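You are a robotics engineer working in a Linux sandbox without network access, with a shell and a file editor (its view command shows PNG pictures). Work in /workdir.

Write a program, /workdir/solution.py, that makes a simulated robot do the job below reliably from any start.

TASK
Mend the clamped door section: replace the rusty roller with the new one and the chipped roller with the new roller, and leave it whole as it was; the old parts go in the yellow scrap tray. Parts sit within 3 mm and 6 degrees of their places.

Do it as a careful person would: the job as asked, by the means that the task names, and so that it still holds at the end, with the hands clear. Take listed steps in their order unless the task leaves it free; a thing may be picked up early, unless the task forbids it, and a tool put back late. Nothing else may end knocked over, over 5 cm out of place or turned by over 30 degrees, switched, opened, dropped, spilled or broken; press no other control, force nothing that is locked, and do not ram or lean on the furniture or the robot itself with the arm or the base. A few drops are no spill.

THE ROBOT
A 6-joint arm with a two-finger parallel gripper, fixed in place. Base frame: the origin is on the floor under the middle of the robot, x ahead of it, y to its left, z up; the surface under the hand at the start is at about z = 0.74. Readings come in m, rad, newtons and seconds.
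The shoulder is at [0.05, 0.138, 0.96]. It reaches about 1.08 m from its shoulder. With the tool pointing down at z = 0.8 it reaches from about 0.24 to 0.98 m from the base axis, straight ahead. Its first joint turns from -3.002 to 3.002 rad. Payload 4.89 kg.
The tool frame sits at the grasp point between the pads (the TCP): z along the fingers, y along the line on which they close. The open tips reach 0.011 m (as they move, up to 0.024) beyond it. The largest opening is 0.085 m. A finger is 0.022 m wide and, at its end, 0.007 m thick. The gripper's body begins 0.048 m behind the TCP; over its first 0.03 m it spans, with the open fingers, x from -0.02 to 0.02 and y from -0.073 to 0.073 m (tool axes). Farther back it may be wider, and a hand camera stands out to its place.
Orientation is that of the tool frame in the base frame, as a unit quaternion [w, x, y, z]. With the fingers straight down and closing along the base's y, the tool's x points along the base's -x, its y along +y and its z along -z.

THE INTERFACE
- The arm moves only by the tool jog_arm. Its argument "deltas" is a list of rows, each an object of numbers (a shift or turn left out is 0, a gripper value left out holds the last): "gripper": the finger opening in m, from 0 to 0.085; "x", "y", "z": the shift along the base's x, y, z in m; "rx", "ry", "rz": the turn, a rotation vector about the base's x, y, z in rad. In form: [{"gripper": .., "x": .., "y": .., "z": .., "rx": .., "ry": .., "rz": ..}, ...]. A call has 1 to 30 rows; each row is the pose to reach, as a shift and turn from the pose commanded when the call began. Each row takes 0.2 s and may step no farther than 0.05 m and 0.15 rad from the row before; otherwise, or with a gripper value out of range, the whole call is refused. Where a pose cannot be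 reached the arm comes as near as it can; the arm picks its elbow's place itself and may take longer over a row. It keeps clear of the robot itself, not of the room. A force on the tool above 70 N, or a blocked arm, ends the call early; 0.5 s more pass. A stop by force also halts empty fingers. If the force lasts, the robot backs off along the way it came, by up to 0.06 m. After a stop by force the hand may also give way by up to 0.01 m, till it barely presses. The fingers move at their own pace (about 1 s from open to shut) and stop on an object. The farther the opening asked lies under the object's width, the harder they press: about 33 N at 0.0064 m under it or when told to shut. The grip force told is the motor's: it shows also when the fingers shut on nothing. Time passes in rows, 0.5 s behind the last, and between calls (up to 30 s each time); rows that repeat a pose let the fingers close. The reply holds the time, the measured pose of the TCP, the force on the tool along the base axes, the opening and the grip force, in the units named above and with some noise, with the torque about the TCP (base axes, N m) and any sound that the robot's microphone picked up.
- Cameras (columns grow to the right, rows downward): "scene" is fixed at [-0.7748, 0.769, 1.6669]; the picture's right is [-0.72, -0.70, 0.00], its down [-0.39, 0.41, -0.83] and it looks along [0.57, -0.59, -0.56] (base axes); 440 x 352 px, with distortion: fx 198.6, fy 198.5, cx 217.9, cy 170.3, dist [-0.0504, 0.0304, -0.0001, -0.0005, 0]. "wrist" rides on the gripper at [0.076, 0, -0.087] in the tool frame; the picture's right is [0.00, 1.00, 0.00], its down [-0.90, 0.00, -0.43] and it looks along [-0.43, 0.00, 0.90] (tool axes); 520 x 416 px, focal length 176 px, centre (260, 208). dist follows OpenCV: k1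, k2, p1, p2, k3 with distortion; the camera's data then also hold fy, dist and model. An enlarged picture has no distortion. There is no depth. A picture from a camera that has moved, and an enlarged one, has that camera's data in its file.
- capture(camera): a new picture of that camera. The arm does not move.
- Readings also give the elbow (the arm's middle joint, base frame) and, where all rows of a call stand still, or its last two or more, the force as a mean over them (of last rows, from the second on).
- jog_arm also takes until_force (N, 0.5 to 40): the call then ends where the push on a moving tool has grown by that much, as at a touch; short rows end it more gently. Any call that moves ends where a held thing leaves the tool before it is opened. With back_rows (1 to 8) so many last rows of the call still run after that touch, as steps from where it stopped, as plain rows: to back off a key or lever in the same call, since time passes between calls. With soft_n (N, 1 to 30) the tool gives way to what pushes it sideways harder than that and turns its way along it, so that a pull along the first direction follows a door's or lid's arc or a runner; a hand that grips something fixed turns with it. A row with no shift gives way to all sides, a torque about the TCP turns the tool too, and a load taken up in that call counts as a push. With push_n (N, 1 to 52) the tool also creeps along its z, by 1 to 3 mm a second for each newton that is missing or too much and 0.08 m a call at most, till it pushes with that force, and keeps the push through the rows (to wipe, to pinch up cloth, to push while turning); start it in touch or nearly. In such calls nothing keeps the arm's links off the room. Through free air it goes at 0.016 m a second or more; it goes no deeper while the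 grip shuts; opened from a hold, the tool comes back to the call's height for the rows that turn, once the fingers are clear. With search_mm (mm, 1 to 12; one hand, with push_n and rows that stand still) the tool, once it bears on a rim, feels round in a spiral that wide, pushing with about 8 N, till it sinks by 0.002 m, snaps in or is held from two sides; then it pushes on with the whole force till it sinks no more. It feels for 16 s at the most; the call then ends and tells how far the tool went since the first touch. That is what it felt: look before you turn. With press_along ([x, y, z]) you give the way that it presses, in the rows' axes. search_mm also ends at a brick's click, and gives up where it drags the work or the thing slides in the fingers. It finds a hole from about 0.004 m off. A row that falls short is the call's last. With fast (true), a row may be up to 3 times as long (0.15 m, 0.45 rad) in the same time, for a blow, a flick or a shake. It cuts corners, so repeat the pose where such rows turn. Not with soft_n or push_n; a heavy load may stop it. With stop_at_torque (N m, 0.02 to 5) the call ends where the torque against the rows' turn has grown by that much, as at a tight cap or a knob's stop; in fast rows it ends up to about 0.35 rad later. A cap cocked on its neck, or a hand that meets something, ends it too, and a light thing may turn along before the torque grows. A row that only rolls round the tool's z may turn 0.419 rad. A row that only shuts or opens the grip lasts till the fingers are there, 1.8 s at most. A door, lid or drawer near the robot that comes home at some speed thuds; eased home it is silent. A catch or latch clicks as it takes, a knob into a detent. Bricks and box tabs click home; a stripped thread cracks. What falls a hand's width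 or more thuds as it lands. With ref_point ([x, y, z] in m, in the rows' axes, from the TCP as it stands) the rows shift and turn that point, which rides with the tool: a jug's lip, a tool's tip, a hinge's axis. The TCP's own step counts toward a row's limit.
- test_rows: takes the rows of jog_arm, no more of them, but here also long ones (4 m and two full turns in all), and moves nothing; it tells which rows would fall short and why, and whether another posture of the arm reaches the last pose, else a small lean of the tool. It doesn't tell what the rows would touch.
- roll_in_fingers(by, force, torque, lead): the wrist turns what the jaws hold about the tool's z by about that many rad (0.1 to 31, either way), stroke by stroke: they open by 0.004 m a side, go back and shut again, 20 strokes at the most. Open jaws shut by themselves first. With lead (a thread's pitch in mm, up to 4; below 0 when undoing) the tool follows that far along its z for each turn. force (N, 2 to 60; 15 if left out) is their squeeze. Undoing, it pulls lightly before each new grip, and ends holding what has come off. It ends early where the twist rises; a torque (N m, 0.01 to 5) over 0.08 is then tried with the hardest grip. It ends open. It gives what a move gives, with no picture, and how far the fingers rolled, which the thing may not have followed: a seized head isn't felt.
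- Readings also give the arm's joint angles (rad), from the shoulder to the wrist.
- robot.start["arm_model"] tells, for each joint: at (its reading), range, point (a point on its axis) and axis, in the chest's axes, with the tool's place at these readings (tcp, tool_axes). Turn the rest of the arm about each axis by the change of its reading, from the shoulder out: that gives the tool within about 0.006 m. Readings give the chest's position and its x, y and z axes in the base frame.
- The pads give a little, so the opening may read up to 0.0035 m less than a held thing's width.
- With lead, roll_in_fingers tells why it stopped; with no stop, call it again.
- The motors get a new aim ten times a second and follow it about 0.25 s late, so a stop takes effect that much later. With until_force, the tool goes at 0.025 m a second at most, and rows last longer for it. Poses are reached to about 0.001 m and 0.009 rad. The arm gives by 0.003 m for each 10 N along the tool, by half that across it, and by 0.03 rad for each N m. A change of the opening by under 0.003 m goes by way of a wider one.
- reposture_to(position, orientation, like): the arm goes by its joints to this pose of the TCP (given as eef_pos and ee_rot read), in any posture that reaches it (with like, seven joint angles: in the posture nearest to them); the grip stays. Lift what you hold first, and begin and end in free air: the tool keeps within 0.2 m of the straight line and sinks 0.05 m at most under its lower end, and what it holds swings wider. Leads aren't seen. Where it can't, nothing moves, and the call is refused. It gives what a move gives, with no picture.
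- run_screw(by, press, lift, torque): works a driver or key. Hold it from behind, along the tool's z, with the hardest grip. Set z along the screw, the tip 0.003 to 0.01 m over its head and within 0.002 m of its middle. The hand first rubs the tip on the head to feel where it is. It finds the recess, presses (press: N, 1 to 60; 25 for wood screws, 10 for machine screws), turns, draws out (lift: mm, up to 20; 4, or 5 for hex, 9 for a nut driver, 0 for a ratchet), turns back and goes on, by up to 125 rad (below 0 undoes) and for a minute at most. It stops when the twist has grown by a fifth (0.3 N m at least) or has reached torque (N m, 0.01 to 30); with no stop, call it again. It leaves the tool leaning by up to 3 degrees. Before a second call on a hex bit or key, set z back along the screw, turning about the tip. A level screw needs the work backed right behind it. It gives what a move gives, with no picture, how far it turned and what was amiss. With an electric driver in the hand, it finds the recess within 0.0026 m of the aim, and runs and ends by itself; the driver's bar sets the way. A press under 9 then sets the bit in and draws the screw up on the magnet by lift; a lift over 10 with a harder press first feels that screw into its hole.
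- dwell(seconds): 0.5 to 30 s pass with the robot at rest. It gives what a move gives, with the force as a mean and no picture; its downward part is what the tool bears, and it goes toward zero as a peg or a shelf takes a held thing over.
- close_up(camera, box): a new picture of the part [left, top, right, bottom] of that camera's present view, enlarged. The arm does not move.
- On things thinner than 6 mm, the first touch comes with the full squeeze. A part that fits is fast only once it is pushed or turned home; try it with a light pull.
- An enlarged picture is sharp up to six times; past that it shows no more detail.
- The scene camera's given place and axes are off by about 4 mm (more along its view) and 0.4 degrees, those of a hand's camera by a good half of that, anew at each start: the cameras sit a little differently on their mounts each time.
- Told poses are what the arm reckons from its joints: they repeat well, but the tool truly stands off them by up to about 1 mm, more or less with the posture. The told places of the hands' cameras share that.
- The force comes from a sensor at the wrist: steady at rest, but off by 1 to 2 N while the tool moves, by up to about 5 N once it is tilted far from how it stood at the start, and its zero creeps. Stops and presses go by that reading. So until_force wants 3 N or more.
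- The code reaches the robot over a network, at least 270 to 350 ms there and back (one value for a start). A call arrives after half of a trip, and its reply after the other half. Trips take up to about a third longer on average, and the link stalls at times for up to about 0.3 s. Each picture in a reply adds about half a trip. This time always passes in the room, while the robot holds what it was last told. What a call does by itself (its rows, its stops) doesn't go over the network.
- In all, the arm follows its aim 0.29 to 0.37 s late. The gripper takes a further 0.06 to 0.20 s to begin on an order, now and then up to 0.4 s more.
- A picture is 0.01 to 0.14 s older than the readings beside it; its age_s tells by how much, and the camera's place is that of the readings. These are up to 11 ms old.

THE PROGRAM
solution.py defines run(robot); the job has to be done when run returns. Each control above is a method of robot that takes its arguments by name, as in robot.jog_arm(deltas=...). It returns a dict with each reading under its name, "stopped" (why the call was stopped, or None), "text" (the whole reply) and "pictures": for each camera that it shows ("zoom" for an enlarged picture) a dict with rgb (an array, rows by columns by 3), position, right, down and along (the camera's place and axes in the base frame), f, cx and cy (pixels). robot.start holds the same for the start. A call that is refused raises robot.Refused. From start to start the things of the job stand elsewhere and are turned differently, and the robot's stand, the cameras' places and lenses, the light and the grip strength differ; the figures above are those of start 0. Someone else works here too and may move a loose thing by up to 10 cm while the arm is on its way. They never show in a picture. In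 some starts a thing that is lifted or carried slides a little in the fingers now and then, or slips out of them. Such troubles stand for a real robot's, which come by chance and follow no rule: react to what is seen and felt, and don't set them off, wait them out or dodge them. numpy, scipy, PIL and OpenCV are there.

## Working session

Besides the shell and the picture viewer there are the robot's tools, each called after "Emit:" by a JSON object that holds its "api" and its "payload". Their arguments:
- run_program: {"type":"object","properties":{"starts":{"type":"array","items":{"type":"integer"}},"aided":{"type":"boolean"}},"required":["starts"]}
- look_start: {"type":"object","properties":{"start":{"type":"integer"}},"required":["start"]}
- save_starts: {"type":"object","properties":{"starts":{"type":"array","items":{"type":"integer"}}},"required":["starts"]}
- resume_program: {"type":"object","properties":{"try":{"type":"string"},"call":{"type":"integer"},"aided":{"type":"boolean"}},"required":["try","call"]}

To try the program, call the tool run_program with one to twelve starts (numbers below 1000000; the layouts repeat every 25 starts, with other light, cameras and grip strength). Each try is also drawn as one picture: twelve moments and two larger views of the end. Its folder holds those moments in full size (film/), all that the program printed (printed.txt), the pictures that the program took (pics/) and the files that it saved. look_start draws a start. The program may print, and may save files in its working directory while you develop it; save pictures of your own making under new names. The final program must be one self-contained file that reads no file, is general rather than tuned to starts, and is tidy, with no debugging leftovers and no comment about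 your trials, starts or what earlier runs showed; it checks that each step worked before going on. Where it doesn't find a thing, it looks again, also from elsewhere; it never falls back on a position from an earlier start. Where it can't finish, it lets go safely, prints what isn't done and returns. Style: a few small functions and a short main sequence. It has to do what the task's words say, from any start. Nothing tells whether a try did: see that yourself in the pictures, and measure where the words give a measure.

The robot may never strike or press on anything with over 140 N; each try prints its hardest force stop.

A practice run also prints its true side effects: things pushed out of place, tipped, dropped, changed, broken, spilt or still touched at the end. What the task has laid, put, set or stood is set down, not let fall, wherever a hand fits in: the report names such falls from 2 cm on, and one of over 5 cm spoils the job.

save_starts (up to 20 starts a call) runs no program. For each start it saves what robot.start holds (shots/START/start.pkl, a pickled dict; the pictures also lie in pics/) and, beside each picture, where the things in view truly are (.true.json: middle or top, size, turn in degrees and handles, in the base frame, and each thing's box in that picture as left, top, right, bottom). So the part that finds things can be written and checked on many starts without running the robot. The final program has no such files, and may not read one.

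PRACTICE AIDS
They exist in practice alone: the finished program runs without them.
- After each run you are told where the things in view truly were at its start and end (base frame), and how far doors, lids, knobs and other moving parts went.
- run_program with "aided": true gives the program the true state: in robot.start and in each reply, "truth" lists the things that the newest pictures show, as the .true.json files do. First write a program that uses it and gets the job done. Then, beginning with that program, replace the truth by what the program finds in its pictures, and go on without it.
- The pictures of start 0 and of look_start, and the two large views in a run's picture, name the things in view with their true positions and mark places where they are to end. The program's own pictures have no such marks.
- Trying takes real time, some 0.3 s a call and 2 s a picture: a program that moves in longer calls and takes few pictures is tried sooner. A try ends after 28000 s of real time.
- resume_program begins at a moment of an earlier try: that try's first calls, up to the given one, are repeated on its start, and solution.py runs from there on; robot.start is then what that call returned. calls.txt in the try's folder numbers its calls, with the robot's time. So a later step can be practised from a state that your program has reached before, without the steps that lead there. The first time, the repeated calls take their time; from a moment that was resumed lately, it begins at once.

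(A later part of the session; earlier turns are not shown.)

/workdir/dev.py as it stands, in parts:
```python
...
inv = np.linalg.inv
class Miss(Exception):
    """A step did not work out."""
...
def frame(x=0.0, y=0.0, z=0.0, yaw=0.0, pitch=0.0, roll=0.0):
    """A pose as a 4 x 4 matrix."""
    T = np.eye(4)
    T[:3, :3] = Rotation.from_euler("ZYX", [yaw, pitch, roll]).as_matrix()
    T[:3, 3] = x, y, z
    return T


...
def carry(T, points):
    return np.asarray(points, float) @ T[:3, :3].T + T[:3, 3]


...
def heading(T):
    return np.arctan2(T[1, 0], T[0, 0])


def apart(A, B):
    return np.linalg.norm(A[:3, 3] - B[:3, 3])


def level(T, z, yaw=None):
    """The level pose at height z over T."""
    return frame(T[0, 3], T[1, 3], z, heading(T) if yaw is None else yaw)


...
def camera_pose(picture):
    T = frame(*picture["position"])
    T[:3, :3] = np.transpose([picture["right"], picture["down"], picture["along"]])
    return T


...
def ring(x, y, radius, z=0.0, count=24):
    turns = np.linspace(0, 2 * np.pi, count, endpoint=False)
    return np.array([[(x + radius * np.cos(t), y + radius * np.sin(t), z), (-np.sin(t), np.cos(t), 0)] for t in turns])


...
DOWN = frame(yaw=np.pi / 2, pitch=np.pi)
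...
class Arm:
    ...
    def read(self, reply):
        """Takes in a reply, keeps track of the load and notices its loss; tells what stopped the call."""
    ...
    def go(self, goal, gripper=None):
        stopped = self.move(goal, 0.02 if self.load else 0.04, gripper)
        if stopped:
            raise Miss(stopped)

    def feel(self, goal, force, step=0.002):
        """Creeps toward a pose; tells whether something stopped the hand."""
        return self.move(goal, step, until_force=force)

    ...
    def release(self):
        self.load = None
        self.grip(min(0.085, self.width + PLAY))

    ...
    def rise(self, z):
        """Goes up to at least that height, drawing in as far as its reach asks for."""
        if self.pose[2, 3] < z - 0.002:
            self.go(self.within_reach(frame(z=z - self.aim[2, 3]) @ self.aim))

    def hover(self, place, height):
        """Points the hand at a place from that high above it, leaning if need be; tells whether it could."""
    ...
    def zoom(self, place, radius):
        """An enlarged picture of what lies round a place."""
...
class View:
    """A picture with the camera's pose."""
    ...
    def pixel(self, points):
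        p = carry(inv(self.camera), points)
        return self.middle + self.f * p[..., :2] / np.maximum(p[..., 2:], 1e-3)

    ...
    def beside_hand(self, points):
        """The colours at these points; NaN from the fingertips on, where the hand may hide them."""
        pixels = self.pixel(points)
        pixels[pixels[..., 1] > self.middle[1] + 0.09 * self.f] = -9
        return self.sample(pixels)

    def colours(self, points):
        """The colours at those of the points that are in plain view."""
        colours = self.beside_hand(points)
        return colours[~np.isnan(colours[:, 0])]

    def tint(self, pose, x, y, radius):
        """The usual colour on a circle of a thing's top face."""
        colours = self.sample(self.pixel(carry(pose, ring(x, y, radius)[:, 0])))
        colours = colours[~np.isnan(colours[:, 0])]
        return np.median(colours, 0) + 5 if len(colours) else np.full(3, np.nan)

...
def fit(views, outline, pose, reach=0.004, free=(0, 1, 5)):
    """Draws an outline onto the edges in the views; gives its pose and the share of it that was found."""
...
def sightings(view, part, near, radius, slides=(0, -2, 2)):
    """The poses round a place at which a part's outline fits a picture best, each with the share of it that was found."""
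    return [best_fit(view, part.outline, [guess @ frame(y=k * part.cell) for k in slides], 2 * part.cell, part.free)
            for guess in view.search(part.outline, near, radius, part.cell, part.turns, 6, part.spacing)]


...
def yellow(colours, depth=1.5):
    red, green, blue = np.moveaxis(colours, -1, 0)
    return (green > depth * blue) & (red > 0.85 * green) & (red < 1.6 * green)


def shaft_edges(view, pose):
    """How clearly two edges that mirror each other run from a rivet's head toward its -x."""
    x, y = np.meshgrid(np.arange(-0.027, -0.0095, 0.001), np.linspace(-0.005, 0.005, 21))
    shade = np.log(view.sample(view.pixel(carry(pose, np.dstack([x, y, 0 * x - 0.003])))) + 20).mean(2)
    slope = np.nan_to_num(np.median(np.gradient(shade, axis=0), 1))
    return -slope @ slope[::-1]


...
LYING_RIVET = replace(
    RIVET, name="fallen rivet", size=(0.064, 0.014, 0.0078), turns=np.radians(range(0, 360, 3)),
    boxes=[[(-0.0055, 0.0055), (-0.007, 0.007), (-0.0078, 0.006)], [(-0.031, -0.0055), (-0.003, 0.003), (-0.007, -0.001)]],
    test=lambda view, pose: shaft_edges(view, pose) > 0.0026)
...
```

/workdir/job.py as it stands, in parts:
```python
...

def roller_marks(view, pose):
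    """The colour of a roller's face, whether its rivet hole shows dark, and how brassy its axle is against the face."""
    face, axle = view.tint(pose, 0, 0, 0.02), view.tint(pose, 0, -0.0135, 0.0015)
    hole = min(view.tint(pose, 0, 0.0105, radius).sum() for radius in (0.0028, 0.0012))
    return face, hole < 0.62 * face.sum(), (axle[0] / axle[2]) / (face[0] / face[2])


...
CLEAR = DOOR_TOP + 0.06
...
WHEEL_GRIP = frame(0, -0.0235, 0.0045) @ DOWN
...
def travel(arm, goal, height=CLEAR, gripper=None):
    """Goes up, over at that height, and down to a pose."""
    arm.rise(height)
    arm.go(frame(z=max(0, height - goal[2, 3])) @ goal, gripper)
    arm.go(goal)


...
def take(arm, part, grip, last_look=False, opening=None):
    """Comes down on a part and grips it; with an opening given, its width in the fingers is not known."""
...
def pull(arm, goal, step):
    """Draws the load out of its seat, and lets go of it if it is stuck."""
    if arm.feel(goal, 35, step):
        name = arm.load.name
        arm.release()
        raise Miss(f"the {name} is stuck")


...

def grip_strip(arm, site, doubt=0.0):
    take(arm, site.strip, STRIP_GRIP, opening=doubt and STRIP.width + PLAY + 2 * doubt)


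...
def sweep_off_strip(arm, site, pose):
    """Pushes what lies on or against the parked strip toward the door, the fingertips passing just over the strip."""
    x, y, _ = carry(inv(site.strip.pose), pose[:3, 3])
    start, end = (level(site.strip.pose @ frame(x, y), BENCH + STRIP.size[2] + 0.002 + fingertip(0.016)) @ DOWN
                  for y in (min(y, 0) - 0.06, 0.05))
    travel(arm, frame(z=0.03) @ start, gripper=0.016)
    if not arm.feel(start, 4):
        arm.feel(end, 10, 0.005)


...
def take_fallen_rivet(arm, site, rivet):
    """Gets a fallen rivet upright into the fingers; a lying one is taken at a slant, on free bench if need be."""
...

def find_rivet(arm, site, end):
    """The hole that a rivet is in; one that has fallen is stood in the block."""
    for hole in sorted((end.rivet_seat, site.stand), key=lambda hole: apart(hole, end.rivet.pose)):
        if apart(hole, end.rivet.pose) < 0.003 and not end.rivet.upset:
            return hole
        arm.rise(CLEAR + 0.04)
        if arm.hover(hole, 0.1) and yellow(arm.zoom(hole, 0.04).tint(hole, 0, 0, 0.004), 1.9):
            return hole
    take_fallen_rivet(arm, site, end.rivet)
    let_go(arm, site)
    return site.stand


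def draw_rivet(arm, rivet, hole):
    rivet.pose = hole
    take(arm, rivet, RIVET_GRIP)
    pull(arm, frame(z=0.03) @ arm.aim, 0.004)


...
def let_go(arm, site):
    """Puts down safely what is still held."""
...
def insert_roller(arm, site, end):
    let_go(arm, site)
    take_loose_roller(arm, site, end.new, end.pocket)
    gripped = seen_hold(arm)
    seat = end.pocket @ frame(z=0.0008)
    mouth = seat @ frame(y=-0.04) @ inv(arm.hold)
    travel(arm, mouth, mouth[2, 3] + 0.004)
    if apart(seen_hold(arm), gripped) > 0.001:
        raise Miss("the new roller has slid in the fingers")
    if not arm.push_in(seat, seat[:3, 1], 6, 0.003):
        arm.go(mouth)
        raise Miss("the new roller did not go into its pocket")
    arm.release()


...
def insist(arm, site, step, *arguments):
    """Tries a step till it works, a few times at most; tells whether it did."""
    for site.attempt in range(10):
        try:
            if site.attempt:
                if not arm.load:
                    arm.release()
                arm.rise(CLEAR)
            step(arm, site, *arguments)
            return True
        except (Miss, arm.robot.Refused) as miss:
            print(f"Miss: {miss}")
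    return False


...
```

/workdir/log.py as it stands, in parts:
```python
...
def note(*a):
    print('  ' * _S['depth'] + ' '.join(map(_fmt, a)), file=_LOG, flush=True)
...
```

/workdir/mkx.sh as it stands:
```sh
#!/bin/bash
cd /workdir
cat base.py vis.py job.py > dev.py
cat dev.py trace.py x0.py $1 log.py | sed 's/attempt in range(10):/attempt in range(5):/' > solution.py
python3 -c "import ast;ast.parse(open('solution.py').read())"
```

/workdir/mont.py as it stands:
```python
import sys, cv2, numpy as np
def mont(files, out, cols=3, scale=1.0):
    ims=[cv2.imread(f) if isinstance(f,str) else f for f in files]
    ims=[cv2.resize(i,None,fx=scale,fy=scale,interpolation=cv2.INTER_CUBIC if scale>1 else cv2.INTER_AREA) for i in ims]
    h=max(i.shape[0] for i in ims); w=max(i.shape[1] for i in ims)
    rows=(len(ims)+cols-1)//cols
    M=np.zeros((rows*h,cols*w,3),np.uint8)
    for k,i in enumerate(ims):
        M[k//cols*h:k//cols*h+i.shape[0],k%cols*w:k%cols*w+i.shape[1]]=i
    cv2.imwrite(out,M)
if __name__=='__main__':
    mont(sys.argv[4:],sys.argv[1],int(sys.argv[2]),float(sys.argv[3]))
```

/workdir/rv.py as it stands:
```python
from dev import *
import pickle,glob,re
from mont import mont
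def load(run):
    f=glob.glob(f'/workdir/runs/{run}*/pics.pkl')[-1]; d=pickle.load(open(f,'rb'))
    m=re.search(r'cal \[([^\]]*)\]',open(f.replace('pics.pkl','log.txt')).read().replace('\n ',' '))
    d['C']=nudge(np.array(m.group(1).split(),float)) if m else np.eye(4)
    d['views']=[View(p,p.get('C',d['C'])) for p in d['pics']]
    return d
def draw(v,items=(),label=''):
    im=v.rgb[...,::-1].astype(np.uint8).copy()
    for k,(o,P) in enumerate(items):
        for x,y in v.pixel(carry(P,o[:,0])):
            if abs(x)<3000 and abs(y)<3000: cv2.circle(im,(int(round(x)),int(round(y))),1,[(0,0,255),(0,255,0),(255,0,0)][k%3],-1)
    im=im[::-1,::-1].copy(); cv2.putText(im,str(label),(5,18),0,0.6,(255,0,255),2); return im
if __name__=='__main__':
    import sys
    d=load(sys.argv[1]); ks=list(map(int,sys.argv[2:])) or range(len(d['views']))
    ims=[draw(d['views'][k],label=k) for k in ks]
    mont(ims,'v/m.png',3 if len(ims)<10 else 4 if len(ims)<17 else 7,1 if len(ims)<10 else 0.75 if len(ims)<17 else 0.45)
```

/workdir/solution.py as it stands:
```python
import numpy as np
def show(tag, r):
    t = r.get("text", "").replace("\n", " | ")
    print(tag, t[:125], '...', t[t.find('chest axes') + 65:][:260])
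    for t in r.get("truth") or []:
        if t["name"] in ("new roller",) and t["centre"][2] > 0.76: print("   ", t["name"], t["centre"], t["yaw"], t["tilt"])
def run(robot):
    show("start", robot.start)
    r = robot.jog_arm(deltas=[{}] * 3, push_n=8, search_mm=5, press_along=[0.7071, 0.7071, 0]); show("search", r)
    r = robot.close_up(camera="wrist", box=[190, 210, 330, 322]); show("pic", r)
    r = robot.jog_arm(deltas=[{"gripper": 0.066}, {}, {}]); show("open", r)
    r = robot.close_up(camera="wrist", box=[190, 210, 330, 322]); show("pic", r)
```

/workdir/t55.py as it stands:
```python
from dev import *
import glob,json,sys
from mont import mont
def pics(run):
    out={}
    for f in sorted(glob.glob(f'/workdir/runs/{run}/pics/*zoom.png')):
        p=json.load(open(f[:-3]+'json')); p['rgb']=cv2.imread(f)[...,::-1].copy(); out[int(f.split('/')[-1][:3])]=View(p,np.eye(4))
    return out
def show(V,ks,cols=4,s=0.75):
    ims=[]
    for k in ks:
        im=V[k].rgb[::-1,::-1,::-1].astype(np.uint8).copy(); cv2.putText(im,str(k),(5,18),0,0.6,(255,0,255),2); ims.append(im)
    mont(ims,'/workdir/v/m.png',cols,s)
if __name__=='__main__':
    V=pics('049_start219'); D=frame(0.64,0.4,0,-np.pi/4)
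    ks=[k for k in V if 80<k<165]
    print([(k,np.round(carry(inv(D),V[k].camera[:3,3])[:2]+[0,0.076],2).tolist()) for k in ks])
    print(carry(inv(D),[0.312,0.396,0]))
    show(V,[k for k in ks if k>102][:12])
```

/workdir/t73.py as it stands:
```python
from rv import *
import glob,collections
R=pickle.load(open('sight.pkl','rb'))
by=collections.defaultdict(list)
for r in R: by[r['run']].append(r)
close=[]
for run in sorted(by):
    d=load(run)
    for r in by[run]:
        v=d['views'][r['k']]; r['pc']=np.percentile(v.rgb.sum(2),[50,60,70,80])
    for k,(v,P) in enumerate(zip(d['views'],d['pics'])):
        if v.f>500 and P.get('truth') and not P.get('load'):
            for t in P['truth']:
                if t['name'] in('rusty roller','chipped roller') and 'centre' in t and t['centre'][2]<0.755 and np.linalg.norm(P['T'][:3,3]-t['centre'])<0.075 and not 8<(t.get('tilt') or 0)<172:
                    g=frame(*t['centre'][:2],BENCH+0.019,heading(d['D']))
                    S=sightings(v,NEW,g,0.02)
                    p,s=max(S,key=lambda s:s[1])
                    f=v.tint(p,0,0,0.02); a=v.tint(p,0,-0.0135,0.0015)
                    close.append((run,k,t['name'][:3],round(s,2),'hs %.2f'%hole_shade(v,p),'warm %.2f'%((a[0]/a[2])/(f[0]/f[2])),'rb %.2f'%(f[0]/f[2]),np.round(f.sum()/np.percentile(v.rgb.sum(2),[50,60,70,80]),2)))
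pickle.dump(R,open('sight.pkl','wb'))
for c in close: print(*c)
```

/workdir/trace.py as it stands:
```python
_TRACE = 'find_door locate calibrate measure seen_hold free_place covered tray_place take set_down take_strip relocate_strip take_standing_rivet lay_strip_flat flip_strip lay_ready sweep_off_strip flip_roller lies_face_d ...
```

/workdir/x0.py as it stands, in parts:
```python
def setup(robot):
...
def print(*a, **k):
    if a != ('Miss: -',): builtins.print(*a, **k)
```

```bash
cd /workdir && cat > t71.py <<'EOF'
from dev import *
import pickle,time
import t55
cases=pickle.load(open('holes.pkl','rb'))
def sh(v,hole): return max(shaft_edges(v,hole@frame(yaw=t)@frame(y=y)) for t in LYING_RIVET.turns for y in np.arange(-0.004,0.005,0.002))
t0=time.time();n=0
for r,k,p,C,hole,tr in cases:
    v=View(p,C); y=yellow(v.tint(hole,0,0,0.004),1.9)
    if y or tr or (hole[2,3]>0.8 and n<60): n+=1; print(r,k,round(hole[2,3],3),bool(y),tr,round(float(sh(v,hole)),4))
print((time.time()-t0)/n)
mount=None
for run,ks in (('063_start254',(420,503,531,601)),('063_start251',(249,274,305,339)),):
    V=t55.pics(run)
    for k in ks:
        v=V[k]; T=v.camera@inv(inv(cases[0][4]@frame(z=0.1)@DOWN)@camera_pose(cases[0][2]))
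        lean=np.arccos(min(1,-T[2,2])); hole=T@frame(z=0.1/np.cos(lean)); hole=level(hole,hole[2,3],heading(T@inv(DOWN)))
        print(run,k,round(hole[2,3],3),bool(yellow(v.tint(hole,0,0,0.004),1.9)),round(float(sh(v,hole)),4))
EOF
python3 t71.py
```

```text
029_start157 13 0.803 False [] 0.0002
029_start157 22 0.803 False [] 0.0002
029_start163 20 0.802 False [] 0.0002
029_start163 28 0.781 True [0] 0.0007
029_start163 31 0.803 False [] 0.0002
029_start163 40 0.804 False [] 0.0003
029_start164 12 0.803 False [] 0.0001
029_start164 27 0.781 True [0] 0.0006
029_start164 31 0.803 False [] 0.0001
029_start164 60 0.803 False [] 0.0001
031_start164 10 0.803 False [] 0.0001
037_start176 118 0.803 False [] 0.0006
037_start176 123 0.803 False [] 0.0006
037_start176 127 0.803 False [] 0.0005
037_start176 131 0.803 False [] 0.0006
037_start176 135 0.802 False [] 0.0005
042_start112 11 0.803 False [] 0.0003
042_start112 45 0.803 False [] 0.0004
042_start112 80 0.802 False [] 0.0004
042_start112 114 0.803 False [] 0.0003
042_start118 13 0.803 False [] 0.0006
042_start118 21 0.781 True [0] 0.0013
042_start118 23 0.803 False [] 0.0007
042_start118 30 0.781 True [0] 0.001
042_start118 33 0.804 False [] 0.0006
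042_start118 40 0.781 True [0] 0.0012
042_start118 42 0.803 False [] 0.0006
042_start118 52 0.803 False [] 0.0004
042_start118 88 0.804 False [] 0.0006
042_start118 127 0.803 False [] 0.0005
042_start124 12 0.803 False [] 0.0002
042_start124 19 0.781 True [0] 0.0008
042_start124 21 0.803 False [] 0.0002
042_start124 28 0.781 True [0] 0.0007
042_start124 30 0.781 False [81] 0.0028
042_start124 31 0.803 False [] 0.0001
042_start124 38 0.781 True [0] 0.0007
042_start124 40 0.803 False [] 0.0002
042_start124 45 0.78 True [0] 0.0006
042_start124 47 0.802 False [] 0.0002
042_start124 58 0.781 True [0] 0.0007
042_start124 61 0.803 False [] 0.0001
042_start124 67 0.781 True [0] 0.0007
042_start124 69 0.802 False [] 0.0001
043_start112 11 0.803 False [] 0.0004
043_start112 19 0.803 False [] 0.0004
043_start112 58 0.803 False [] 0.0004
043_start112 97 0.803 False [] 0.0004
043_start118 13 0.803 False [] 0.0005
043_start118 18 0.781 True [0] 0.0008
043_start118 20 0.803 False [] 0.0006
043_start118 61 0.803 False [] 0.0005
043_start118 102 0.804 False [] 0.0005
043_start118 141 0.803 False [] 0.0009
043_start119 11 0.803 False [] 0.0006
043_start119 15 0.803 False [] 0.0004
043_start119 19 0.803 False [] 0.0004
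043_start119 23 0.781 True [81] 0.0032
043_start119 25 0.803 False [] 0.0006
043_start119 33 0.781 True [0] 0.0007
043_start119 39 0.781 True [0] 0.0007
043_start119 49 0.781 True [0] 0.0008
043_start119 59 0.781 True [0] 0.0009
043_start119 65 0.781 True [0] 0.0012
044_start118 26 0.781 True [0] 0.0008
044_start118 35 0.781 False [81] 0.0074
044_start118 46 0.781 False [81] 0.0043
044_start118 61 0.781 True [0] 0.0009
044_start118 71 0.781 True [0] 0.0008
044_start118 81 0.781 True [0] 0.0011
044_start118 91 0.78 True [0] 0.0016
044_start118 93 0.803 True [0] 0.0005
044_start119 15 0.781 True [81] 0.0076
044_start119 25 0.781 True [0] 0.001
044_start119 35 0.781 True [0] 0.0009
044_start119 51 0.781 True [0] 0.0008
044_start119 60 0.781 True [0] 0.0011
044_start119 62 0.781 False [0] 0.0023
044_start119 105 0.781 False [0] 0.0023
044_start119 146 0.781 False [0] 0.0024
044_start119 187 0.781 False [0] 0.0029
052_start136 22 0.781 True [0] 0.0006
052_start136 29 0.782 True [0] 0.0005
052_start136 31 0.781 False [81] 0.0025
052_start136 39 0.781 True [0] 0.0009
058_start242 47 0.781 True None 0.001
0.1138739918553552
063_start254 420 0.781 True 0.1846
063_start254 503 0.803 False 0.0001
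063_start254 531 0.782 True 0.0033
063_start254 601 0.94 False 0.0001
063_start251 249 0.781 True 0.001
063_start251 274 0.777 False 0.0009
063_start251 305 0.94 False 0.0001
063_start251 339 0.781 True 0.0009
```

```bash
cd /workdir && cat > t72.py <<'EOF'
from dev import *
import pickle,time
import t55
from mont import mont
cases=pickle.load(open('holes.pkl','rb'))
items=[]
for r,k,p,C,hole,tr in cases:
    v=View(p,C); y=yellow(v.tint(hole,0,0,0.004),1.9)
    if y or tr: items.append((r,k,v,hole,tr))
for run,ks in (('063_start254',(420,531)),('063_start251',(249,339)),):
    V=t55.pics(run)
    for k in ks:
        v=V[k]; T=v.camera@inv(inv(cases[0][4]@frame(z=0.1)@DOWN)@camera_pose(cases[0][2]))
        lean=np.arccos(min(1,-T[2,2])); hole=T@frame(z=0.1/np.cos(lean)); hole=level(hole,hole[2,3],heading(T@inv(DOWN)))
        items.append((run,k,v,hole,'?'))
ims=[]
for r,k,v,hole,tr in items:
    out=[]
    for o in (ring(0,0,0.007,-0.001,40),ring(0,0,0.006,0,40),np.vstack([ring(0,0,0.007,-0.001,40),ring(0,0,0.006,0,40)])):
        P,s=fit([v],o,hole,0.002,(0,1)); out.append('%.2f %.1f'%(s,1000*apart(P,hole)))
    ring5=yellow(v.colours(carry(hole,ring(0,0,0.0055)[:,0])),1.9).mean()
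    print(r,k,bool(yellow(v.tint(hole,0,0,0.004),1.9)),tr,out,'%.2f'%ring5)
    im=v.rgb.astype(np.uint8)[...,::-1].copy()
    for q in v.pixel(carry(hole,ring(0,0,0.007,-0.001,24)[:,0])): cv2.circle(im,tuple(np.round(q).astype(int)),1,(255,0,255),-1)
    c=np.round(v.pixel(hole[:3,3])).astype(int); im=im[max(0,c[1]-100):c[1]+100,c[0]-100:c[0]+100][::-1,::-1].copy(); im=cv2.resize(im,(200,200)); cv2.putText(im,r[-3:]+' %d'%k,(3,15),0,0.5,(255,0,0),1); ims.append(im)
mont(ims,'v/m.png',9,0.85)
EOF
python3 t72.py
```

```text
029_start163 28 True [0] ['0.96 0.7', '0.64 0.8', '0.60 0.7'] 1.00
029_start164 27 True [0] ['0.93 1.3', '0.55 0.5', '0.64 1.3'] 1.00
042_start118 21 True [0] ['0.99 0.9', '0.56 0.5', '0.73 0.9'] 0.96
042_start118 30 True [0] ['0.99 0.6', '0.58 0.4', '0.74 0.6'] 1.00
042_start118 40 True [0] ['0.99 0.9', '0.76 0.8', '0.57 0.2'] 1.00
042_start124 19 True [0] ['0.99 0.3', '0.72 0.5', '0.69 0.4'] 1.00
042_start124 28 True [0] ['0.99 0.5', '0.70 1.0', '0.72 0.5'] 0.96
042_start124 30 False [81] ['0.34 1.2', '0.29 0.3', '0.38 0.8'] 0.00
042_start124 38 True [0] ['0.96 0.6', '0.69 1.0', '0.69 0.6'] 0.96
042_start124 45 True [0] ['0.99 0.2', '0.73 0.5', '0.70 0.3'] 1.00
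042_start124 58 True [0] ['0.99 0.8', '0.68 1.0', '0.70 0.8'] 1.00
042_start124 67 True [0] ['0.99 1.4', '0.67 0.7', '0.69 1.4'] 0.71
043_start118 18 True [0] ['0.96 0.1', '0.60 0.5', '0.70 0.1'] 0.96
043_start119 23 True [81] ['0.47 0.2', '0.45 0.6', '0.46 0.4'] 0.33
043_start119 33 True [0] ['0.89 0.7', '0.74 1.0', '0.66 0.7'] 1.00
043_start119 39 True [0] ['0.96 0.2', '0.60 0.8', '0.69 0.2'] 1.00
043_start119 49 True [0] ['0.94 0.5', '0.76 0.8', '0.72 0.5'] 1.00
043_start119 59 True [0] ['0.94 0.6', '0.62 0.4', '0.70 0.6'] 1.00
043_start119 65 True [0] ['0.65 0.3', '0.56 0.5', '0.58 0.2'] 1.00
044_start118 26 True [0] ['0.99 0.5', '0.77 0.3', '0.72 0.5'] 1.00
044_start118 35 False [81] ['0.55 0.5', '0.44 1.2', '0.44 0.6'] 0.25
044_start118 46 False [81] ['0.46 0.8', '0.44 0.6', '0.38 0.7'] 0.25
044_start118 61 True [0] ['0.99 0.8', '0.74 0.6', '0.67 0.8'] 0.96
044_start118 71 True [0] ['0.96 0.3', '0.73 0.5', '0.66 0.3'] 1.00
044_start118 81 True [0] ['0.65 1.2', '0.74 1.2', '0.74 1.8'] 0.71
044_start118 91 True [0] ['0.99 0.9', '0.49 0.8', '0.71 0.9'] 1.00
044_start118 93 True [0] ['0.97 0.4', '0.60 0.3', '0.73 0.2'] 0.96
044_start119 15 True [81] ['0.47 0.7', '0.54 0.9', '0.52 0.6'] 0.75
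044_start119 25 True [0] ['0.93 0.6', '0.59 0.2', '0.67 0.6'] 1.00
044_start119 35 True [0] ['0.89 1.1', '0.69 1.1', '0.69 1.1'] 1.00
044_start119 51 True [0] ['0.91 1.2', '0.50 0.3', '0.70 1.2'] 1.00
044_start119 60 True [0] ['0.98 1.3', '0.60 0.6', '0.57 0.3'] 1.00
044_start119 62 False [0] ['0.45 0.3', '0.39 0.0', '0.39 0.2'] 0.17
044_start119 105 False [0] ['0.55 0.4', '0.48 0.4', '0.44 0.2'] 0.21
044_start119 146 False [0] ['0.44 0.7', '0.51 1.1', '0.43 0.8'] 0.12
044_start119 187 False [0] ['0.41 1.4', '0.38 0.4', '0.43 0.1'] 0.21
052_start136 22 True [0] ['0.93 0.2', '0.66 0.5', '0.63 0.2'] 1.00
052_start136 29 True [0] ['0.43 0.1', '0.63 1.5', '0.63 2.0'] 0.67
052_start136 31 False [81] ['0.25 0.1', '0.29 1.3', '0.19 0.4'] 0.17
052_start136 39 True [0] ['0.95 0.7', '0.64 0.0', '0.68 0.8'] 1.00
058_start242 47 True None ['0.91 1.4', '0.61 0.6', '0.68 1.4'] 0.75
063_start254 420 True ? ['0.34 0.5', '0.47 0.6', '0.38 0.4'] 0.46
063_start254 531 True ? ['0.38 0.4', '0.32 1.0', '0.38 0.5'] 0.67
063_start251 249 True ? ['0.70 0.7', '0.51 1.0', '0.54 0.6'] 1.00
063_start251 339 True ? ['0.72 1.1', '0.64 0.4', '0.53 0.3'] 1.00
```

View /workdir/v/m.png

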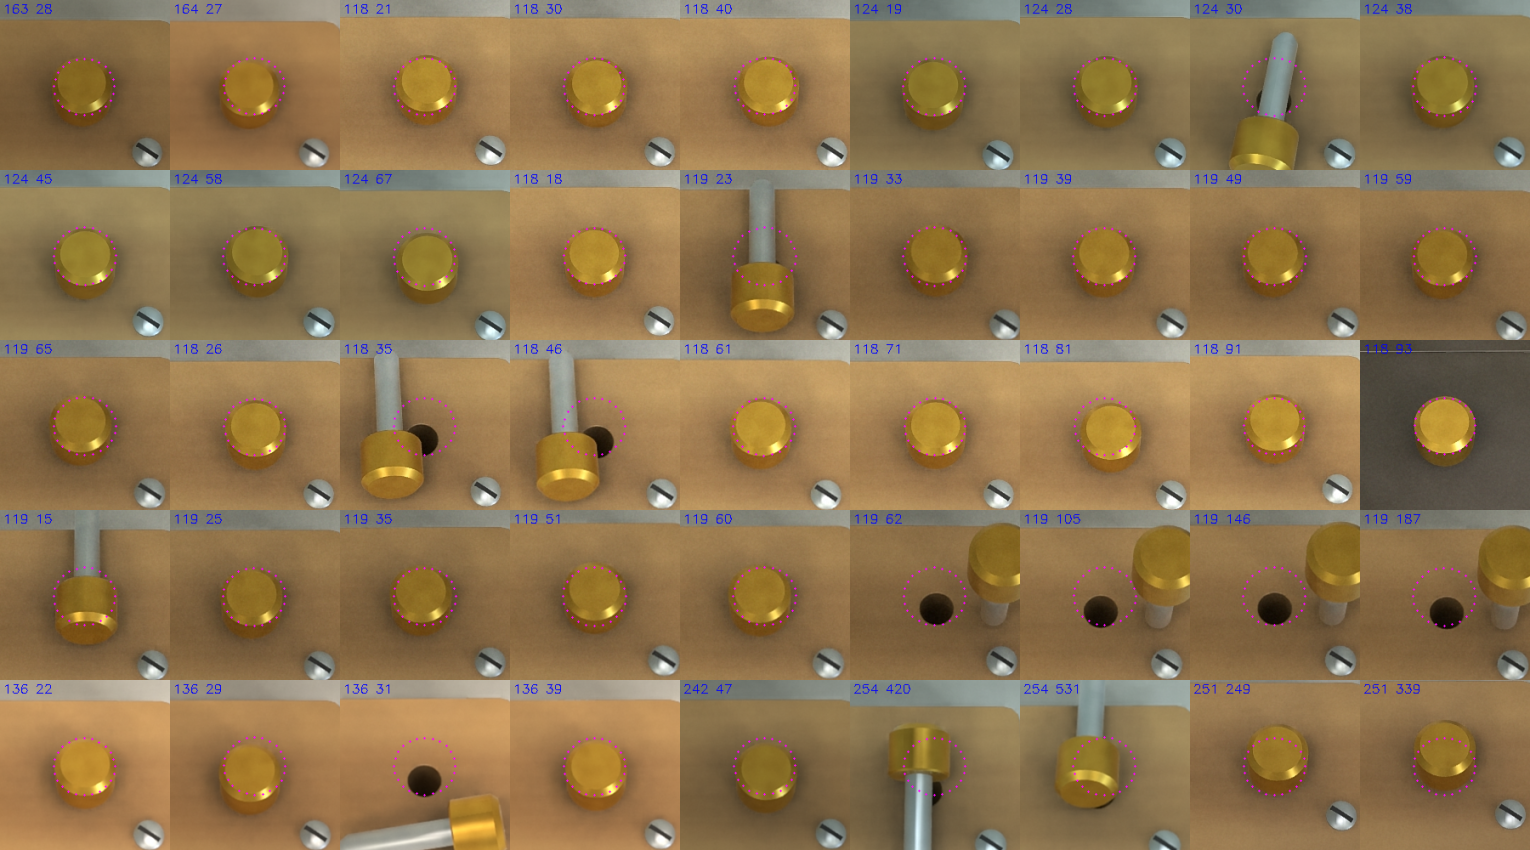

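```bash
cd /workdir && python3 - <<'EOF'
s=open('t72.py').read()
s=s[:s.index('ims=[]')]+'''
HEAD=replace(RIVET,outline=ring(0,0,0.007,-0.001,40),cell=0.0005,spacing=0.003,spot=spot)
for r,k,v,hole,tr in items:
    S=sorted(((s,apart(P,hole)) for P,s in sightings(v,HEAD,hole,0.003)),reverse=True)
    blue=v.colours(carry(hole,ring(0,0,0.0105,0,48)[:,0]))[:,2]
    print(r,k,bool(yellow(v.tint(hole,0,0,0.004),1.9)),tr,'%.2f %.4f'%S[0],'  %.2f'%(np.percentile(blue,96)/np.median(blue)))
'''
open('t73.py','w').write(s)
EOF
python3 t73.py
```

```text
029_start163 28 True [0] 0.96 0.0007   1.18
029_start164 27 True [0] 0.93 0.0013   1.20
042_start118 21 True [0] 0.99 0.0009   1.19
042_start118 30 True [0] 0.99 0.0006   1.22
042_start118 40 True [0] 0.99 0.0009   1.25
042_start124 19 True [0] 0.99 0.0003   1.19
042_start124 28 True [0] 0.99 0.0005   1.21
042_start124 30 False [81] 0.44 0.0034   1.87
042_start124 38 True [0] 0.96 0.0006   1.19
042_start124 45 True [0] 0.99 0.0002   1.21
042_start124 58 True [0] 0.99 0.0008   1.22
042_start124 67 True [0] 0.99 0.0014   1.25
043_start118 18 True [0] 0.96 0.0001   1.18
043_start119 23 True [81] 0.55 0.0034   1.85
043_start119 33 True [0] 0.89 0.0007   1.22
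043_start119 39 True [0] 0.96 0.0002   1.18
043_start119 49 True [0] 0.96 0.0005   1.19
043_start119 59 True [0] 0.96 0.0006   1.18
043_start119 65 True [0] 0.89 0.0012   1.16
044_start118 26 True [0] 0.99 0.0005   1.23
044_start118 35 False [81] 0.53 0.0040   1.77
044_start118 46 False [81] 0.56 0.0044   1.81
044_start118 61 True [0] 0.99 0.0008   1.17
044_start118 71 True [0] 0.96 0.0003   1.22
044_start118 81 True [0] 0.99 0.0018   1.23
044_start118 91 True [0] 0.99 0.0009   1.17
044_start118 93 True [0] 0.97 0.0004   1.09
044_start119 15 True [81] 0.77 0.0021   1.99
044_start119 25 True [0] 0.93 0.0006   1.22
044_start119 35 True [0] 0.89 0.0011   1.16
044_start119 51 True [0] 0.91 0.0012   1.18
044_start119 60 True [0] 0.98 0.0013   1.16
044_start119 62 False [0] 0.47 0.0040   1.23
044_start119 105 False [0] 0.56 0.0036   1.24
044_start119 146 False [0] 0.55 0.0035   1.20
044_start119 187 False [0] 0.61 0.0037   1.23
052_start136 22 True [0] 0.93 0.0002   1.21
052_start136 29 True [0] 0.95 0.0021   1.22
052_start136 31 False [81] 0.35 0.0034   1.19
052_start136 39 True [0] 0.95 0.0007   1.25
058_start242 47 True None 0.93 0.0014   1.28
063_start254 420 True ? 0.50 0.0022   1.74
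063_start254 531 True ? 0.69 0.0050   1.87
063_start251 249 True ? 0.98 0.0035   1.17
063_start251 339 True ? 0.96 0.0044   1.06
```

```bash
cd /workdir && cp job.py job13.py && python3 - <<'EOF'
s=open('job.py').read()
def sub(a,b):
    global s
    assert s.count(a)==1,a
    s=s.replace(a,b)
sub('''def roller_marks(view, pose):''','''def stands_in(view, hole):
    """Whether a rivet's head is over a hole, with no pale shaft lying beside it."""
    blue = view.beside_hand(carry(hole, ring(0, 0, 0.0105, count=48)[:, 0]))[:, 2]
    return yellow(view.tint(hole, 0, 0, 0.004), 1.9) and np.percentile(blue, 96) < 1.5 * np.median(blue)


def roller_marks(view, pose):''')
sub('''def grip_strip(arm, site, doubt=0.0):''','''def shove(arm, start, end, force, step):
    """Comes down with the fingers nearly shut and pushes what is in their way."""
    travel(arm, frame(z=0.03) @ start, gripper=0.016)
    if not arm.feel(start, 4):
        arm.feel(end, force, step)


def grip_strip(arm, site, doubt=0.0):''')
sub('''    travel(arm, frame(z=0.03) @ start, gripper=0.016)
    if not arm.feel(start, 4):
        arm.feel(end, 10, 0.005)
''','''    shove(arm, start, end, 10, 0.005)
''')
a=s.index('def find_rivet('); b=s.index('def draw_rivet(')
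s=s[:a]+'''def find_rivet(arm, site, end):
    """The hole that a rivet stands in, looked at if anything has been amiss; a fallen one is stood in the block."""
    for _ in range(3):
        for hole in sorted((end.rivet_seat, site.stand), key=partial(apart, end.rivet.pose)):
            if apart(hole, end.rivet.pose) < 0.003 and not end.rivet.upset and not site.attempt:
                return hole
            arm.rise(CLEAR + 0.04)
            if arm.hover(hole, 0.1) and stands_in(arm.zoom(hole, 0.04), hole):
                return hole
        take_fallen_rivet(arm, site, end.rivet)
        let_go(arm, site)
        end.rivet.upset = True
    raise Miss("the rivet could not be stood in its block")


'''+s[b:]
sub('seat[:3, 1], 6, 0.003)','seat[:3, 1], 6, 0.0015)')
sub('''    let_go(arm, site)
    draw_rivet(arm, end.rivet, find_rivet(arm, site, end))
''','''    let_go(arm, site)
    hole = find_rivet(arm, site, end)
    # A roller that sits short keeps its rivet out, so after a miss it is pressed home by its wheel.
    if site.attempt:
        before, behind = (end.pocket @ frame(0, y, 0.008) @ DOWN for y in (-0.056, -0.036))
        shove(arm, before, behind, 6, 0.002)
        arm.go(before)
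    draw_rivet(arm, end.rivet, hole)
''')
sub('for site.attempt in range(10):','for site.attempt in range(12):')
open('job.py','w').write(s)
EOF
sed -i 's/attempt in range(10):/attempt in range(12):/' mkx.sh && sed -i 's/ lay_ready sweep_off_strip/ lay_ready shove sweep_off_strip/' trace.py
cat > e17.py <<'EOF'

def where(arm, site, end):
    arm.rise(CLEAR + 0.04); arm.hover(end.rivet_seat, 0.12)
    T = arm.robot.capture(camera='wrist')['truth']
    return [(t['name'][:4], *np.round(1000 * carry(inv(end.pocket), t['centre']), 1).tolist(), t['tilt']) for t in T
            if t['name'] in ('rusty roller', 'push rivet') and np.linalg.norm(np.array(t['centre']) - end.pocket[:3, 3]) < 0.04]


def run(robot):
    arm, site = setup(robot); D = site.door
    insist(arm, site, park_strip)
    end = site.ends[0]
    for k, short in enumerate((0.0035, 0, 0.008)):
        insist(arm, site, park_rivet, end); site.attempt = 0
        note('== case', k); n = _S['n']
        if short:
            end.worn.pose = end.pocket
            take(arm, end.worn, WHEEL_GRIP); pull(arm, end.pocket @ frame(y=-short) @ inv(arm.hold), 0.002); arm.release()
            print(k, where(arm, site, end))
        else:
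            draw_rivet(arm, end.rivet, site.stand)
            s = 1 if int(D[0, 3] * 1e5) % 2 else -1
            P = lambda y, z: site.stand @ frame(0, s * y, z) @ inv(arm.hold)
            travel(arm, P(-0.032, 0.012)); arm.feel(P(-0.012, 0.012), 15); arm.feel(P(0, 0.006), 15)
            let_go(arm, site)
            arm.rise(CLEAR + 0.04); arm.hover(site.stand, 0.1); r = arm.robot.capture(camera='wrist')
            print(k, [(np.round(1000 * carry(inv(site.stand), t['centre'])).tolist(), t['tilt']) for t in r['truth'] if t['name'] == 'push rivet' and t['centre'][2] < 0.783])
        ok = insist(arm, site, refit_rivet, end)
        print(k, ok, where(arm, site, end), 'calls', _S['n'] - n)
        if not ok: return
EOF
./mkx.sh e17.py; grep -n "attempt in range" solution.py
```

```text
1282:    for site.attempt in range(5):
```

Emit:
{"api": "run_program", "payload": {"starts": [251,254,119], "aided": true}}

```text
start 251: the program ran to its end; ended at 888 s after 457 calls; force stops 0; side effects: none; picture: runs/069_start251/film.png
truly, at the start (base frame, m): new roller middle [0.464, 0.772, 0.749], turned 149.0 degrees; new roller middle [0.564, 0.753, 0.749], turned -135.0 degrees; cover strip middle [0.64, 0.541, 0.799], turned -45.0 degrees; rusty roller middle [0.516, 0.65, 0.777], turned -45.0 degrees; chipped roller middle [0.749, 0.417, 0.777], turned -45.0 degrees; yellow scrap tray top [0.944, 0.396, 0.744], turned -50.0 degrees; rusty roller wheel middle [0.506, 0.641, 0.777], turned to 0.0 degrees (shut 0.0, open 360.0); chipped roller wheel middle [0.74, 0.407, 0.777], turned to 0.0 degrees (shut 0.0, open 360.0)
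truly, at the end (base frame, m): new roller middle [0.464, 0.772, 0.749], turned 149.0 degrees; new roller middle [0.564, 0.753, 0.749], turned -135.0 degrees; push rivet middle [0.523, 0.658, 0.784], turned 34.0 degrees; push rivet middle [0.757, 0.424, 0.784], turned -45.0 degrees; cover strip middle [0.476, 0.378, 0.747], turned -45.0 degrees; rusty roller middle [0.516, 0.651, 0.777], turned -45.0 degrees; chipped roller middle [0.749, 0.417, 0.777], turned -45.0 degrees; yellow scrap tray top [0.944, 0.396, 0.744], turned -50.0 degrees; rusty roller wheel middle [0.506, 0.641, 0.777], turned to -1.4 degrees (shut 0.0, open 360.0); new roller wheel middle [0.554, 0.762, 0.749], turned to 0.0 degrees (shut 0.0, open 360.0); new roller wheel middle [0.471, 0.784, 0.749], turned to 0.0 degrees (shut 0.0, open 360.0); leaflet middle [0.817, 0.766, 0.875], turned -51.0 degrees; end block middle [0.326, 0.885, 0.752], turned -42.0 degrees; chipped roller wheel middle [0.74, 0.407, 0.777], turned to 0.0 degrees (shut 0.0, open 360.0); grease tub middle [0.516, 0.997, 0.775], turned -33.0 degrees; axle cap middle [0.343, 0.951, 0.747], turned -45.0 degrees
truly, parts that move: rusty roller wheel turns from 0 (shut) to 360 (open) degrees: 0 at the start, -1.4 to 0 on the way, -1.4 at the end; chipped roller wheel turns from 0 (shut) to 360 (open) degrees: 0 at the start, 0 to 0 on the way, 0 at the end; new roller wheel turns from 0 (shut) to 360 (open) degrees: 0 at the start, 0 to 0 on the way, 0 at the end; new roller wheel turns from 0 (shut) to 360 (open) degrees: 0 at the start, 0 to 0 on the way, 0 at the end; new roller wheel turns from 0 (shut) to 360 (open) degrees: 0 at the start, 0 to 0 on the way, 0 at the end
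Miss: the cover strip slipped out of the fingers
0 [('rust', 1.2, -2.2, -10.0, 0)]
Miss: the rivet did not snap home
0 True [('push', 0.5, 11.2, -3.0, 0), ('rust', 0.5, 1.3, -10.0, 0)] calls 55
Miss: the rivet slipped out of the fingers
1 [([1.0, -11.0, -6.0], 79)]
Miss: no fallen rivet was found
Miss: the rivet is not in the fingers
1 True [('push', 0.5, 11.2, -3.0, 0), ('rust', 0.5, 1.3, -10.0, 0)] calls 243
2 [('rust', 0.5, -7.2, -9.0, 3)]
Miss: the rivet did not snap home
2 True [('push', 0.5, 11.2, -3.0, 0), ('rust', 0.5, 1.3, -10.0, 0)] calls 55

start 254: the program ran to its end; ended at 636 s after 296 calls; force stops 0; side effects: none; picture: runs/069_start254/film.png
truly, at the start (base frame, m): new roller middle [0.307, 0.488, 0.749], turned 160.0 degrees; new roller middle [0.582, 0.343, 0.749], turned 106.0 degrees; cover strip middle [0.604, 0.506, 0.799], turned -45.0 degrees; chipped roller middle [0.714, 0.382, 0.777], turned -45.0 degrees; yellow scrap tray top [0.802, 0.268, 0.744], turned -50.0 degrees; yellow scrap tray middle [0.802, 0.268, 0.755], turned -50.0 degrees; new roller wheel middle [0.595, 0.347, 0.749], turned to 0.0 degrees (shut 0.0, open 360.0); chipped roller wheel middle [0.704, 0.372, 0.777], turned to 0.0 degrees (shut 0.0, open 360.0)
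truly, at the end (base frame, m): new roller middle [0.307, 0.488, 0.749], turned 160.0 degrees; new roller middle [0.582, 0.343, 0.749], turned 106.0 degrees; push rivet middle [0.488, 0.622, 0.784], turned 10.0 degrees; push rivet middle [0.721, 0.389, 0.784], turned -45.0 degrees; cover strip middle [0.47, 0.287, 0.747], turned -45.0 degrees; rusty roller middle [0.481, 0.615, 0.777], turned -45.0 degrees; chipped roller middle [0.714, 0.382, 0.777], turned -45.0 degrees; rusty roller wheel middle [0.471, 0.605, 0.777], turned to 1.6 degrees (shut 0.0, open 360.0); leaflet middle [0.795, 0.746, 0.875], turned -39.0 degrees; new roller wheel middle [0.595, 0.347, 0.749], turned to 0.0 degrees (shut 0.0, open 360.0); end block middle [0.29, 0.85, 0.752], turned -42.0 degrees; chipped roller wheel middle [0.704, 0.372, 0.777], turned to 0.0 degrees (shut 0.0, open 360.0); grease tub middle [0.48, 0.962, 0.775], turned -33.0 degrees; axle cap middle [0.307, 0.916, 0.747], turned -45.0 degrees; spacer ring middle [0.242, 0.886, 0.744], turned -45.0 degrees; knurled nut middle [0.273, 0.963, 0.746], turned -45.0 degrees
truly, parts that move: new roller wheel turns from 0 (shut) to 360 (open) degrees: 0 at the start, 0 to 0 on the way, 0 at the end; chipped roller wheel turns from 0 (shut) to 360 (open) degrees: 0 at the start, 0 to 0 on the way, 0 at the end; rusty roller wheel turns from 0 (shut) to 360 (open) degrees: 0 at the start, 0 to 1.6 on the way, 1.6 at the end; new roller wheel turns from 0 (shut) to 360 (open) degrees: 0 at the start, 0 to 0 on the way, 0 at the end; new roller wheel turns from 0 (shut) to 360 (open) degrees: 0 at the start, 0 to 0 on the way, 0 at the end
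0 [('rust', -0.6, -4.4, -10.0, 0)]
Miss: the rivet did not snap home
0 True [('push', -0.6, 9.7, -3.0, 0), ('rust', -0.6, -0.2, -10.0, 0)] calls 53
1 [([-1.0, -13.0, -6.0], 79)]
Miss: the rivet slipped out of the fingers
Miss: the rivet is not in the fingers
1 True [('push', -0.6, 9.7, -3.0, 0), ('rust', -0.6, -0.2, -10.0, 0)] calls 115
2 [('rust', -0.6, -8.6, -9.0, 3)]
Miss: the rivet did not snap home
2 True [('push', -0.6, 9.7, -3.0, 0), ('rust', -0.6, -0.2, -10.0, 0)] calls 54

start 119: the program ran to its end; ended at 790 s after 358 calls; force stops 0; side effects: none; picture: runs/069_start119/film.png
truly, at the start (base frame, m): new roller middle [0.374, 0.697, 0.749], turned 58.0 degrees; new roller middle [0.514, 0.606, 0.749], turned -53.0 degrees; cover strip middle [0.64, 0.4, 0.799], turned -45.0 degrees; rusty roller middle [0.516, 0.509, 0.777], turned -45.0 degrees; chipped roller middle [0.749, 0.276, 0.777], turned -45.0 degrees; yellow scrap tray top [0.932, 0.292, 0.744], turned -52.0 degrees
truly, at the end (base frame, m): new roller middle [0.374, 0.697, 0.749], turned 58.0 degrees; new roller middle [0.514, 0.606, 0.749], turned -53.0 degrees; push rivet middle [0.523, 0.516, 0.784], turned 146.0 degrees; push rivet middle [0.756, 0.283, 0.784], turned -45.0 degrees; cover strip middle [0.477, 0.237, 0.747], turned -45.0 degrees; rusty roller middle [0.516, 0.51, 0.777], turned -45.0 degrees; chipped roller middle [0.749, 0.276, 0.777], turned -45.0 degrees; yellow scrap tray top [0.932, 0.292, 0.744], turned -52.0 degrees; rusty roller wheel middle [0.506, 0.5, 0.777], turned to 3.9 degrees (shut 0.0, open 360.0); new roller wheel middle [0.503, 0.598, 0.749], turned to 0.0 degrees (shut 0.0, open 360.0); new roller wheel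 middle [0.386, 0.69, 0.749], turned to 0.0 degrees (shut 0.0, open 360.0); leaflet middle [0.788, 0.616, 0.875], turned -36.0 degrees; end block middle [0.325, 0.744, 0.752], turned -42.0 degrees; chipped roller wheel middle [0.74, 0.266, 0.777], turned to 0.0 degrees (shut 0.0, open 360.0); grease tub middle [0.516, 0.856, 0.775], turned -33.0 degrees; axle cap middle [0.343, 0.81, 0.747], turned -45.0 degrees
truly, parts that move: rusty roller wheel turns from 0 (shut) to 360 (open) degrees: 0 at the start, 0 to 3.9 on the way, 3.9 at the end; chipped roller wheel turns from 0 (shut) to 360 (open) degrees: 0 at the start, 0 to 0 on the way, 0 at the end; new roller wheel turns from 0 (shut) to 360 (open) degrees: 0 at the start, 0 to 0 on the way, 0 at the end; new roller wheel turns from 0 (shut) to 360 (open) degrees: 0 at the start, 0 to 0 on the way, 0 at the end; new roller wheel turns from 0 (shut) to 360 (open) degrees: 0 at the start, 0 to 0 on the way, 0 at the end
0 [('rust', 0.0, -3.3, -10.0, 0)]
Miss: the rivet did not go into its hole
0 True [('push', 0.8, 10.2, -3.0, 0), ('rust', 0.0, 1.0, -10.0, 0)] calls 55
1 [([0.0, 14.0, -6.0], 77)]
Miss: the fallen rivet is not in the fingers
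1 True [('push', 0.8, 10.2, -3.0, 0), ('rust', 0.0, 1.0, -10.0, 0)] calls 124
2 [('rust', 0.7, -8.2, -9.0, 3)]
Miss: the rivet did not go into its hole
Miss: there is no room for the fingers at the rivet
2 True [('push', 0.8, 10.2, -3.0, 0), ('rust', 0.0, 1.0, -10.0, 0)] calls 109
```

```bash
cd /workdir && f=runs/069_start251/log.txt; a=$(grep -n "== case 1" $f | cut -d: -f1); b=$(grep -n "== case 2" $f | cut -d: -f1); sed -n "${a},${b}p" $f | grep -v "best_fit\| jog " | cut -c1-190 | awk '/pic/{c++; if(c>9 && c<62) next} {print}' | head -90
```

```text
== case 1
> draw_rivet rivet(-0.3027 -0.0600 0.7905 y0.2) (-0.3027 -0.0603 0.7810 y-0.0)
  > take rivet(-0.3027 -0.0603 0.7810 y-0.0) rel[0.     0.     0.0155]lean0
#156 pic25 push ri(-0.3017 -0.0912 0.7750 y78.0)t0
HELD push rivet [0.0007 0.0009 0.0002] tilt 0 want 0
#158 pic26 push ri(-0.3017 -0.0799 0.7770 y77.0)t35
HELD push rivet [ 0.0008 -0.0065  0.0023] tilt 35 want 0
> let_go
  > push_rivet (-0.3027 -0.0603 0.7810 y-0.0) 5
    #163 pic27 push ri(-0.3024 -0.0707 0.8050 y62.0)t66
    HELD push rivet [ 0.0005 -0.0111  0.0083] tilt 66 want 0
#168 pic28
> refit_rivet
  > let_go
  > find_rivet
    #171 pic29
    #174 pic30
    > take_fallen_rivet rivet(-0.3024 -0.0599 0.7876 y0.0)
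      > locate fallen rivet(-0.3024 -0.0599 0.7876 y0.0) rivet's head(-0.3024 -0.0599 0.7876 y0.0)
        #176 pic31
        #178 pic32
        #180 pic33
        #286 pic86
      ! locate Miss('no fallen rivet was found')
    ! take_fallen_rivet Miss('no fallen rivet was found')
  ! find_rivet Miss('no fallen rivet was found')
! refit_rivet Miss('no fallen rivet was found')
> refit_rivet
  > let_go
  > find_rivet
    #289 pic87
    #292 pic88
    > take_fallen_rivet rivet(-0.3024 -0.0599 0.7876 y0.0)
      > locate fallen rivet(-0.3024 -0.0599 0.7876 y0.0) rivet(-0.3024 -0.0599 0.7876 y0.0)
        #294 pic89
        #296 pic90
        #298 pic91
        #300 pic92
        #302 pic93
        #304 pic94
        #306 pic95
        #308 pic96
        #310 pic97
        #312 pic98
        #314 pic99
        #316 pic100
      < locate rivet(-0.3019 -0.0670 0.8070 y0.0)
      > take_standing_rivet rivet(-0.3019 -0.0670 0.8070 y0.0)
        > take rivet(-0.3019 -0.0670 0.8070 y0.0) rel[0.     0.     0.0155]lean0
        ! take Miss('the rivet is not in the fingers')
      ! take_standing_rivet Miss('the rivet is not in the fingers')
    ! take_fallen_rivet Miss('the rivet is not in the fingers')
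  ! find_rivet Miss('the rivet is not in the fingers')
! refit_rivet Miss('the rivet is not in the fingers')
> refit_rivet
  > let_go
  > find_rivet
    #325 pic101
    #328 pic102
    > take_fallen_rivet rivet(-0.3019 -0.0670 0.8070 y0.0)
      > locate fallen rivet(-0.3019 -0.0670 0.8070 y0.0) rivet's head(-0.3019 -0.0670 0.8070 y0.0)
        #330 pic103
        #332 pic104
      < locate fallen rivet(-0.3021 -0.0591 0.7778 y90.0)
      > has_room fallen rivet(-0.3021 -0.0591 0.7778 y90.0) (-0.3021 -0.0516 0.7960 y-90.0)
      < has_room False
      > lay_ready rivet(-0.3021 -0.0591 0.7778 y90.0) fallen rivet(-0.3021 -0.0591 0.7778 y90.0) -0.1000 [0 3.1416]
        > free_place fallen rivet(-0.3021 -0.0591 0.7778 y90.0) rel[-0.0016 -0.      0.018 ]lean0 [-0.1000 -0.1300] [0 3.1416]
          #334 pic105
        < free_place (-0.2400 -0.1900 0.7478 y0.0)
        > take fallen rivet(-0.3021 -0.0591 0.7778 y90.0) rel[-0.0016 -0.      0.018 ]lean0 False 0.0350
        > set_down (-0.2400 -0.1900 0.7478 y0.0)
          #347 pic106 push ri(-0.2515 -0.1895 0.7700 y-48.0)t79
          HELD push rivet [-0.0114  0.0004  0.0014] tilt 79 want 0
      > locate fallen rivet(-0.2403 -0.1901 0.7486 y-0.3) rivet(-0.2403 -0.1901 0.7486 y-0.3)
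        #354 pic107
      < locate fallen rivet(-0.2400 -0.1906 0.7478 y3.0)
      > has_room fallen rivet(-0.2400 -0.1906 0.7478 y3.0) (-0.2325 -0.1902 0.7660 y-177.0)
      < has_room True
      > take fallen rivet(-0.2400 -0.1906 0.7478 y3.0) rel[0.0075 0.     0.0182]lean40
    > let_go
      > push_rivet (-0.3027 -0.0603 0.7810 y-0.0) 5
        #364 pic108 push ri(-0.3024 -0.0594 0.7960 y78.0)t1
        HELD push rivet [-0.0001  0.0009 -0.0004] tilt 1 want 0
    #369 pic109
  < find_rivet (-0.3027 -0.0603 0.7810 y-0.0)
  > shove (-0.1650 -0.0665 0.7950 y-90.0) (-0.1650 -0.0465 0.7950 y-90.0) 6 0.0020
  > draw_rivet rivet(-0.3025 -0.0603 0.7904 y-0.2) (-0.3027 -0.0603 0.7810 y-0.0)
    > take rivet(-0.3027 -0.0603 0.7810 y-0.0) rel[0.     0.     0.0155]lean0
  > push_rivet (-0.1650 0.0000 0.8030 y0.0) 20
```

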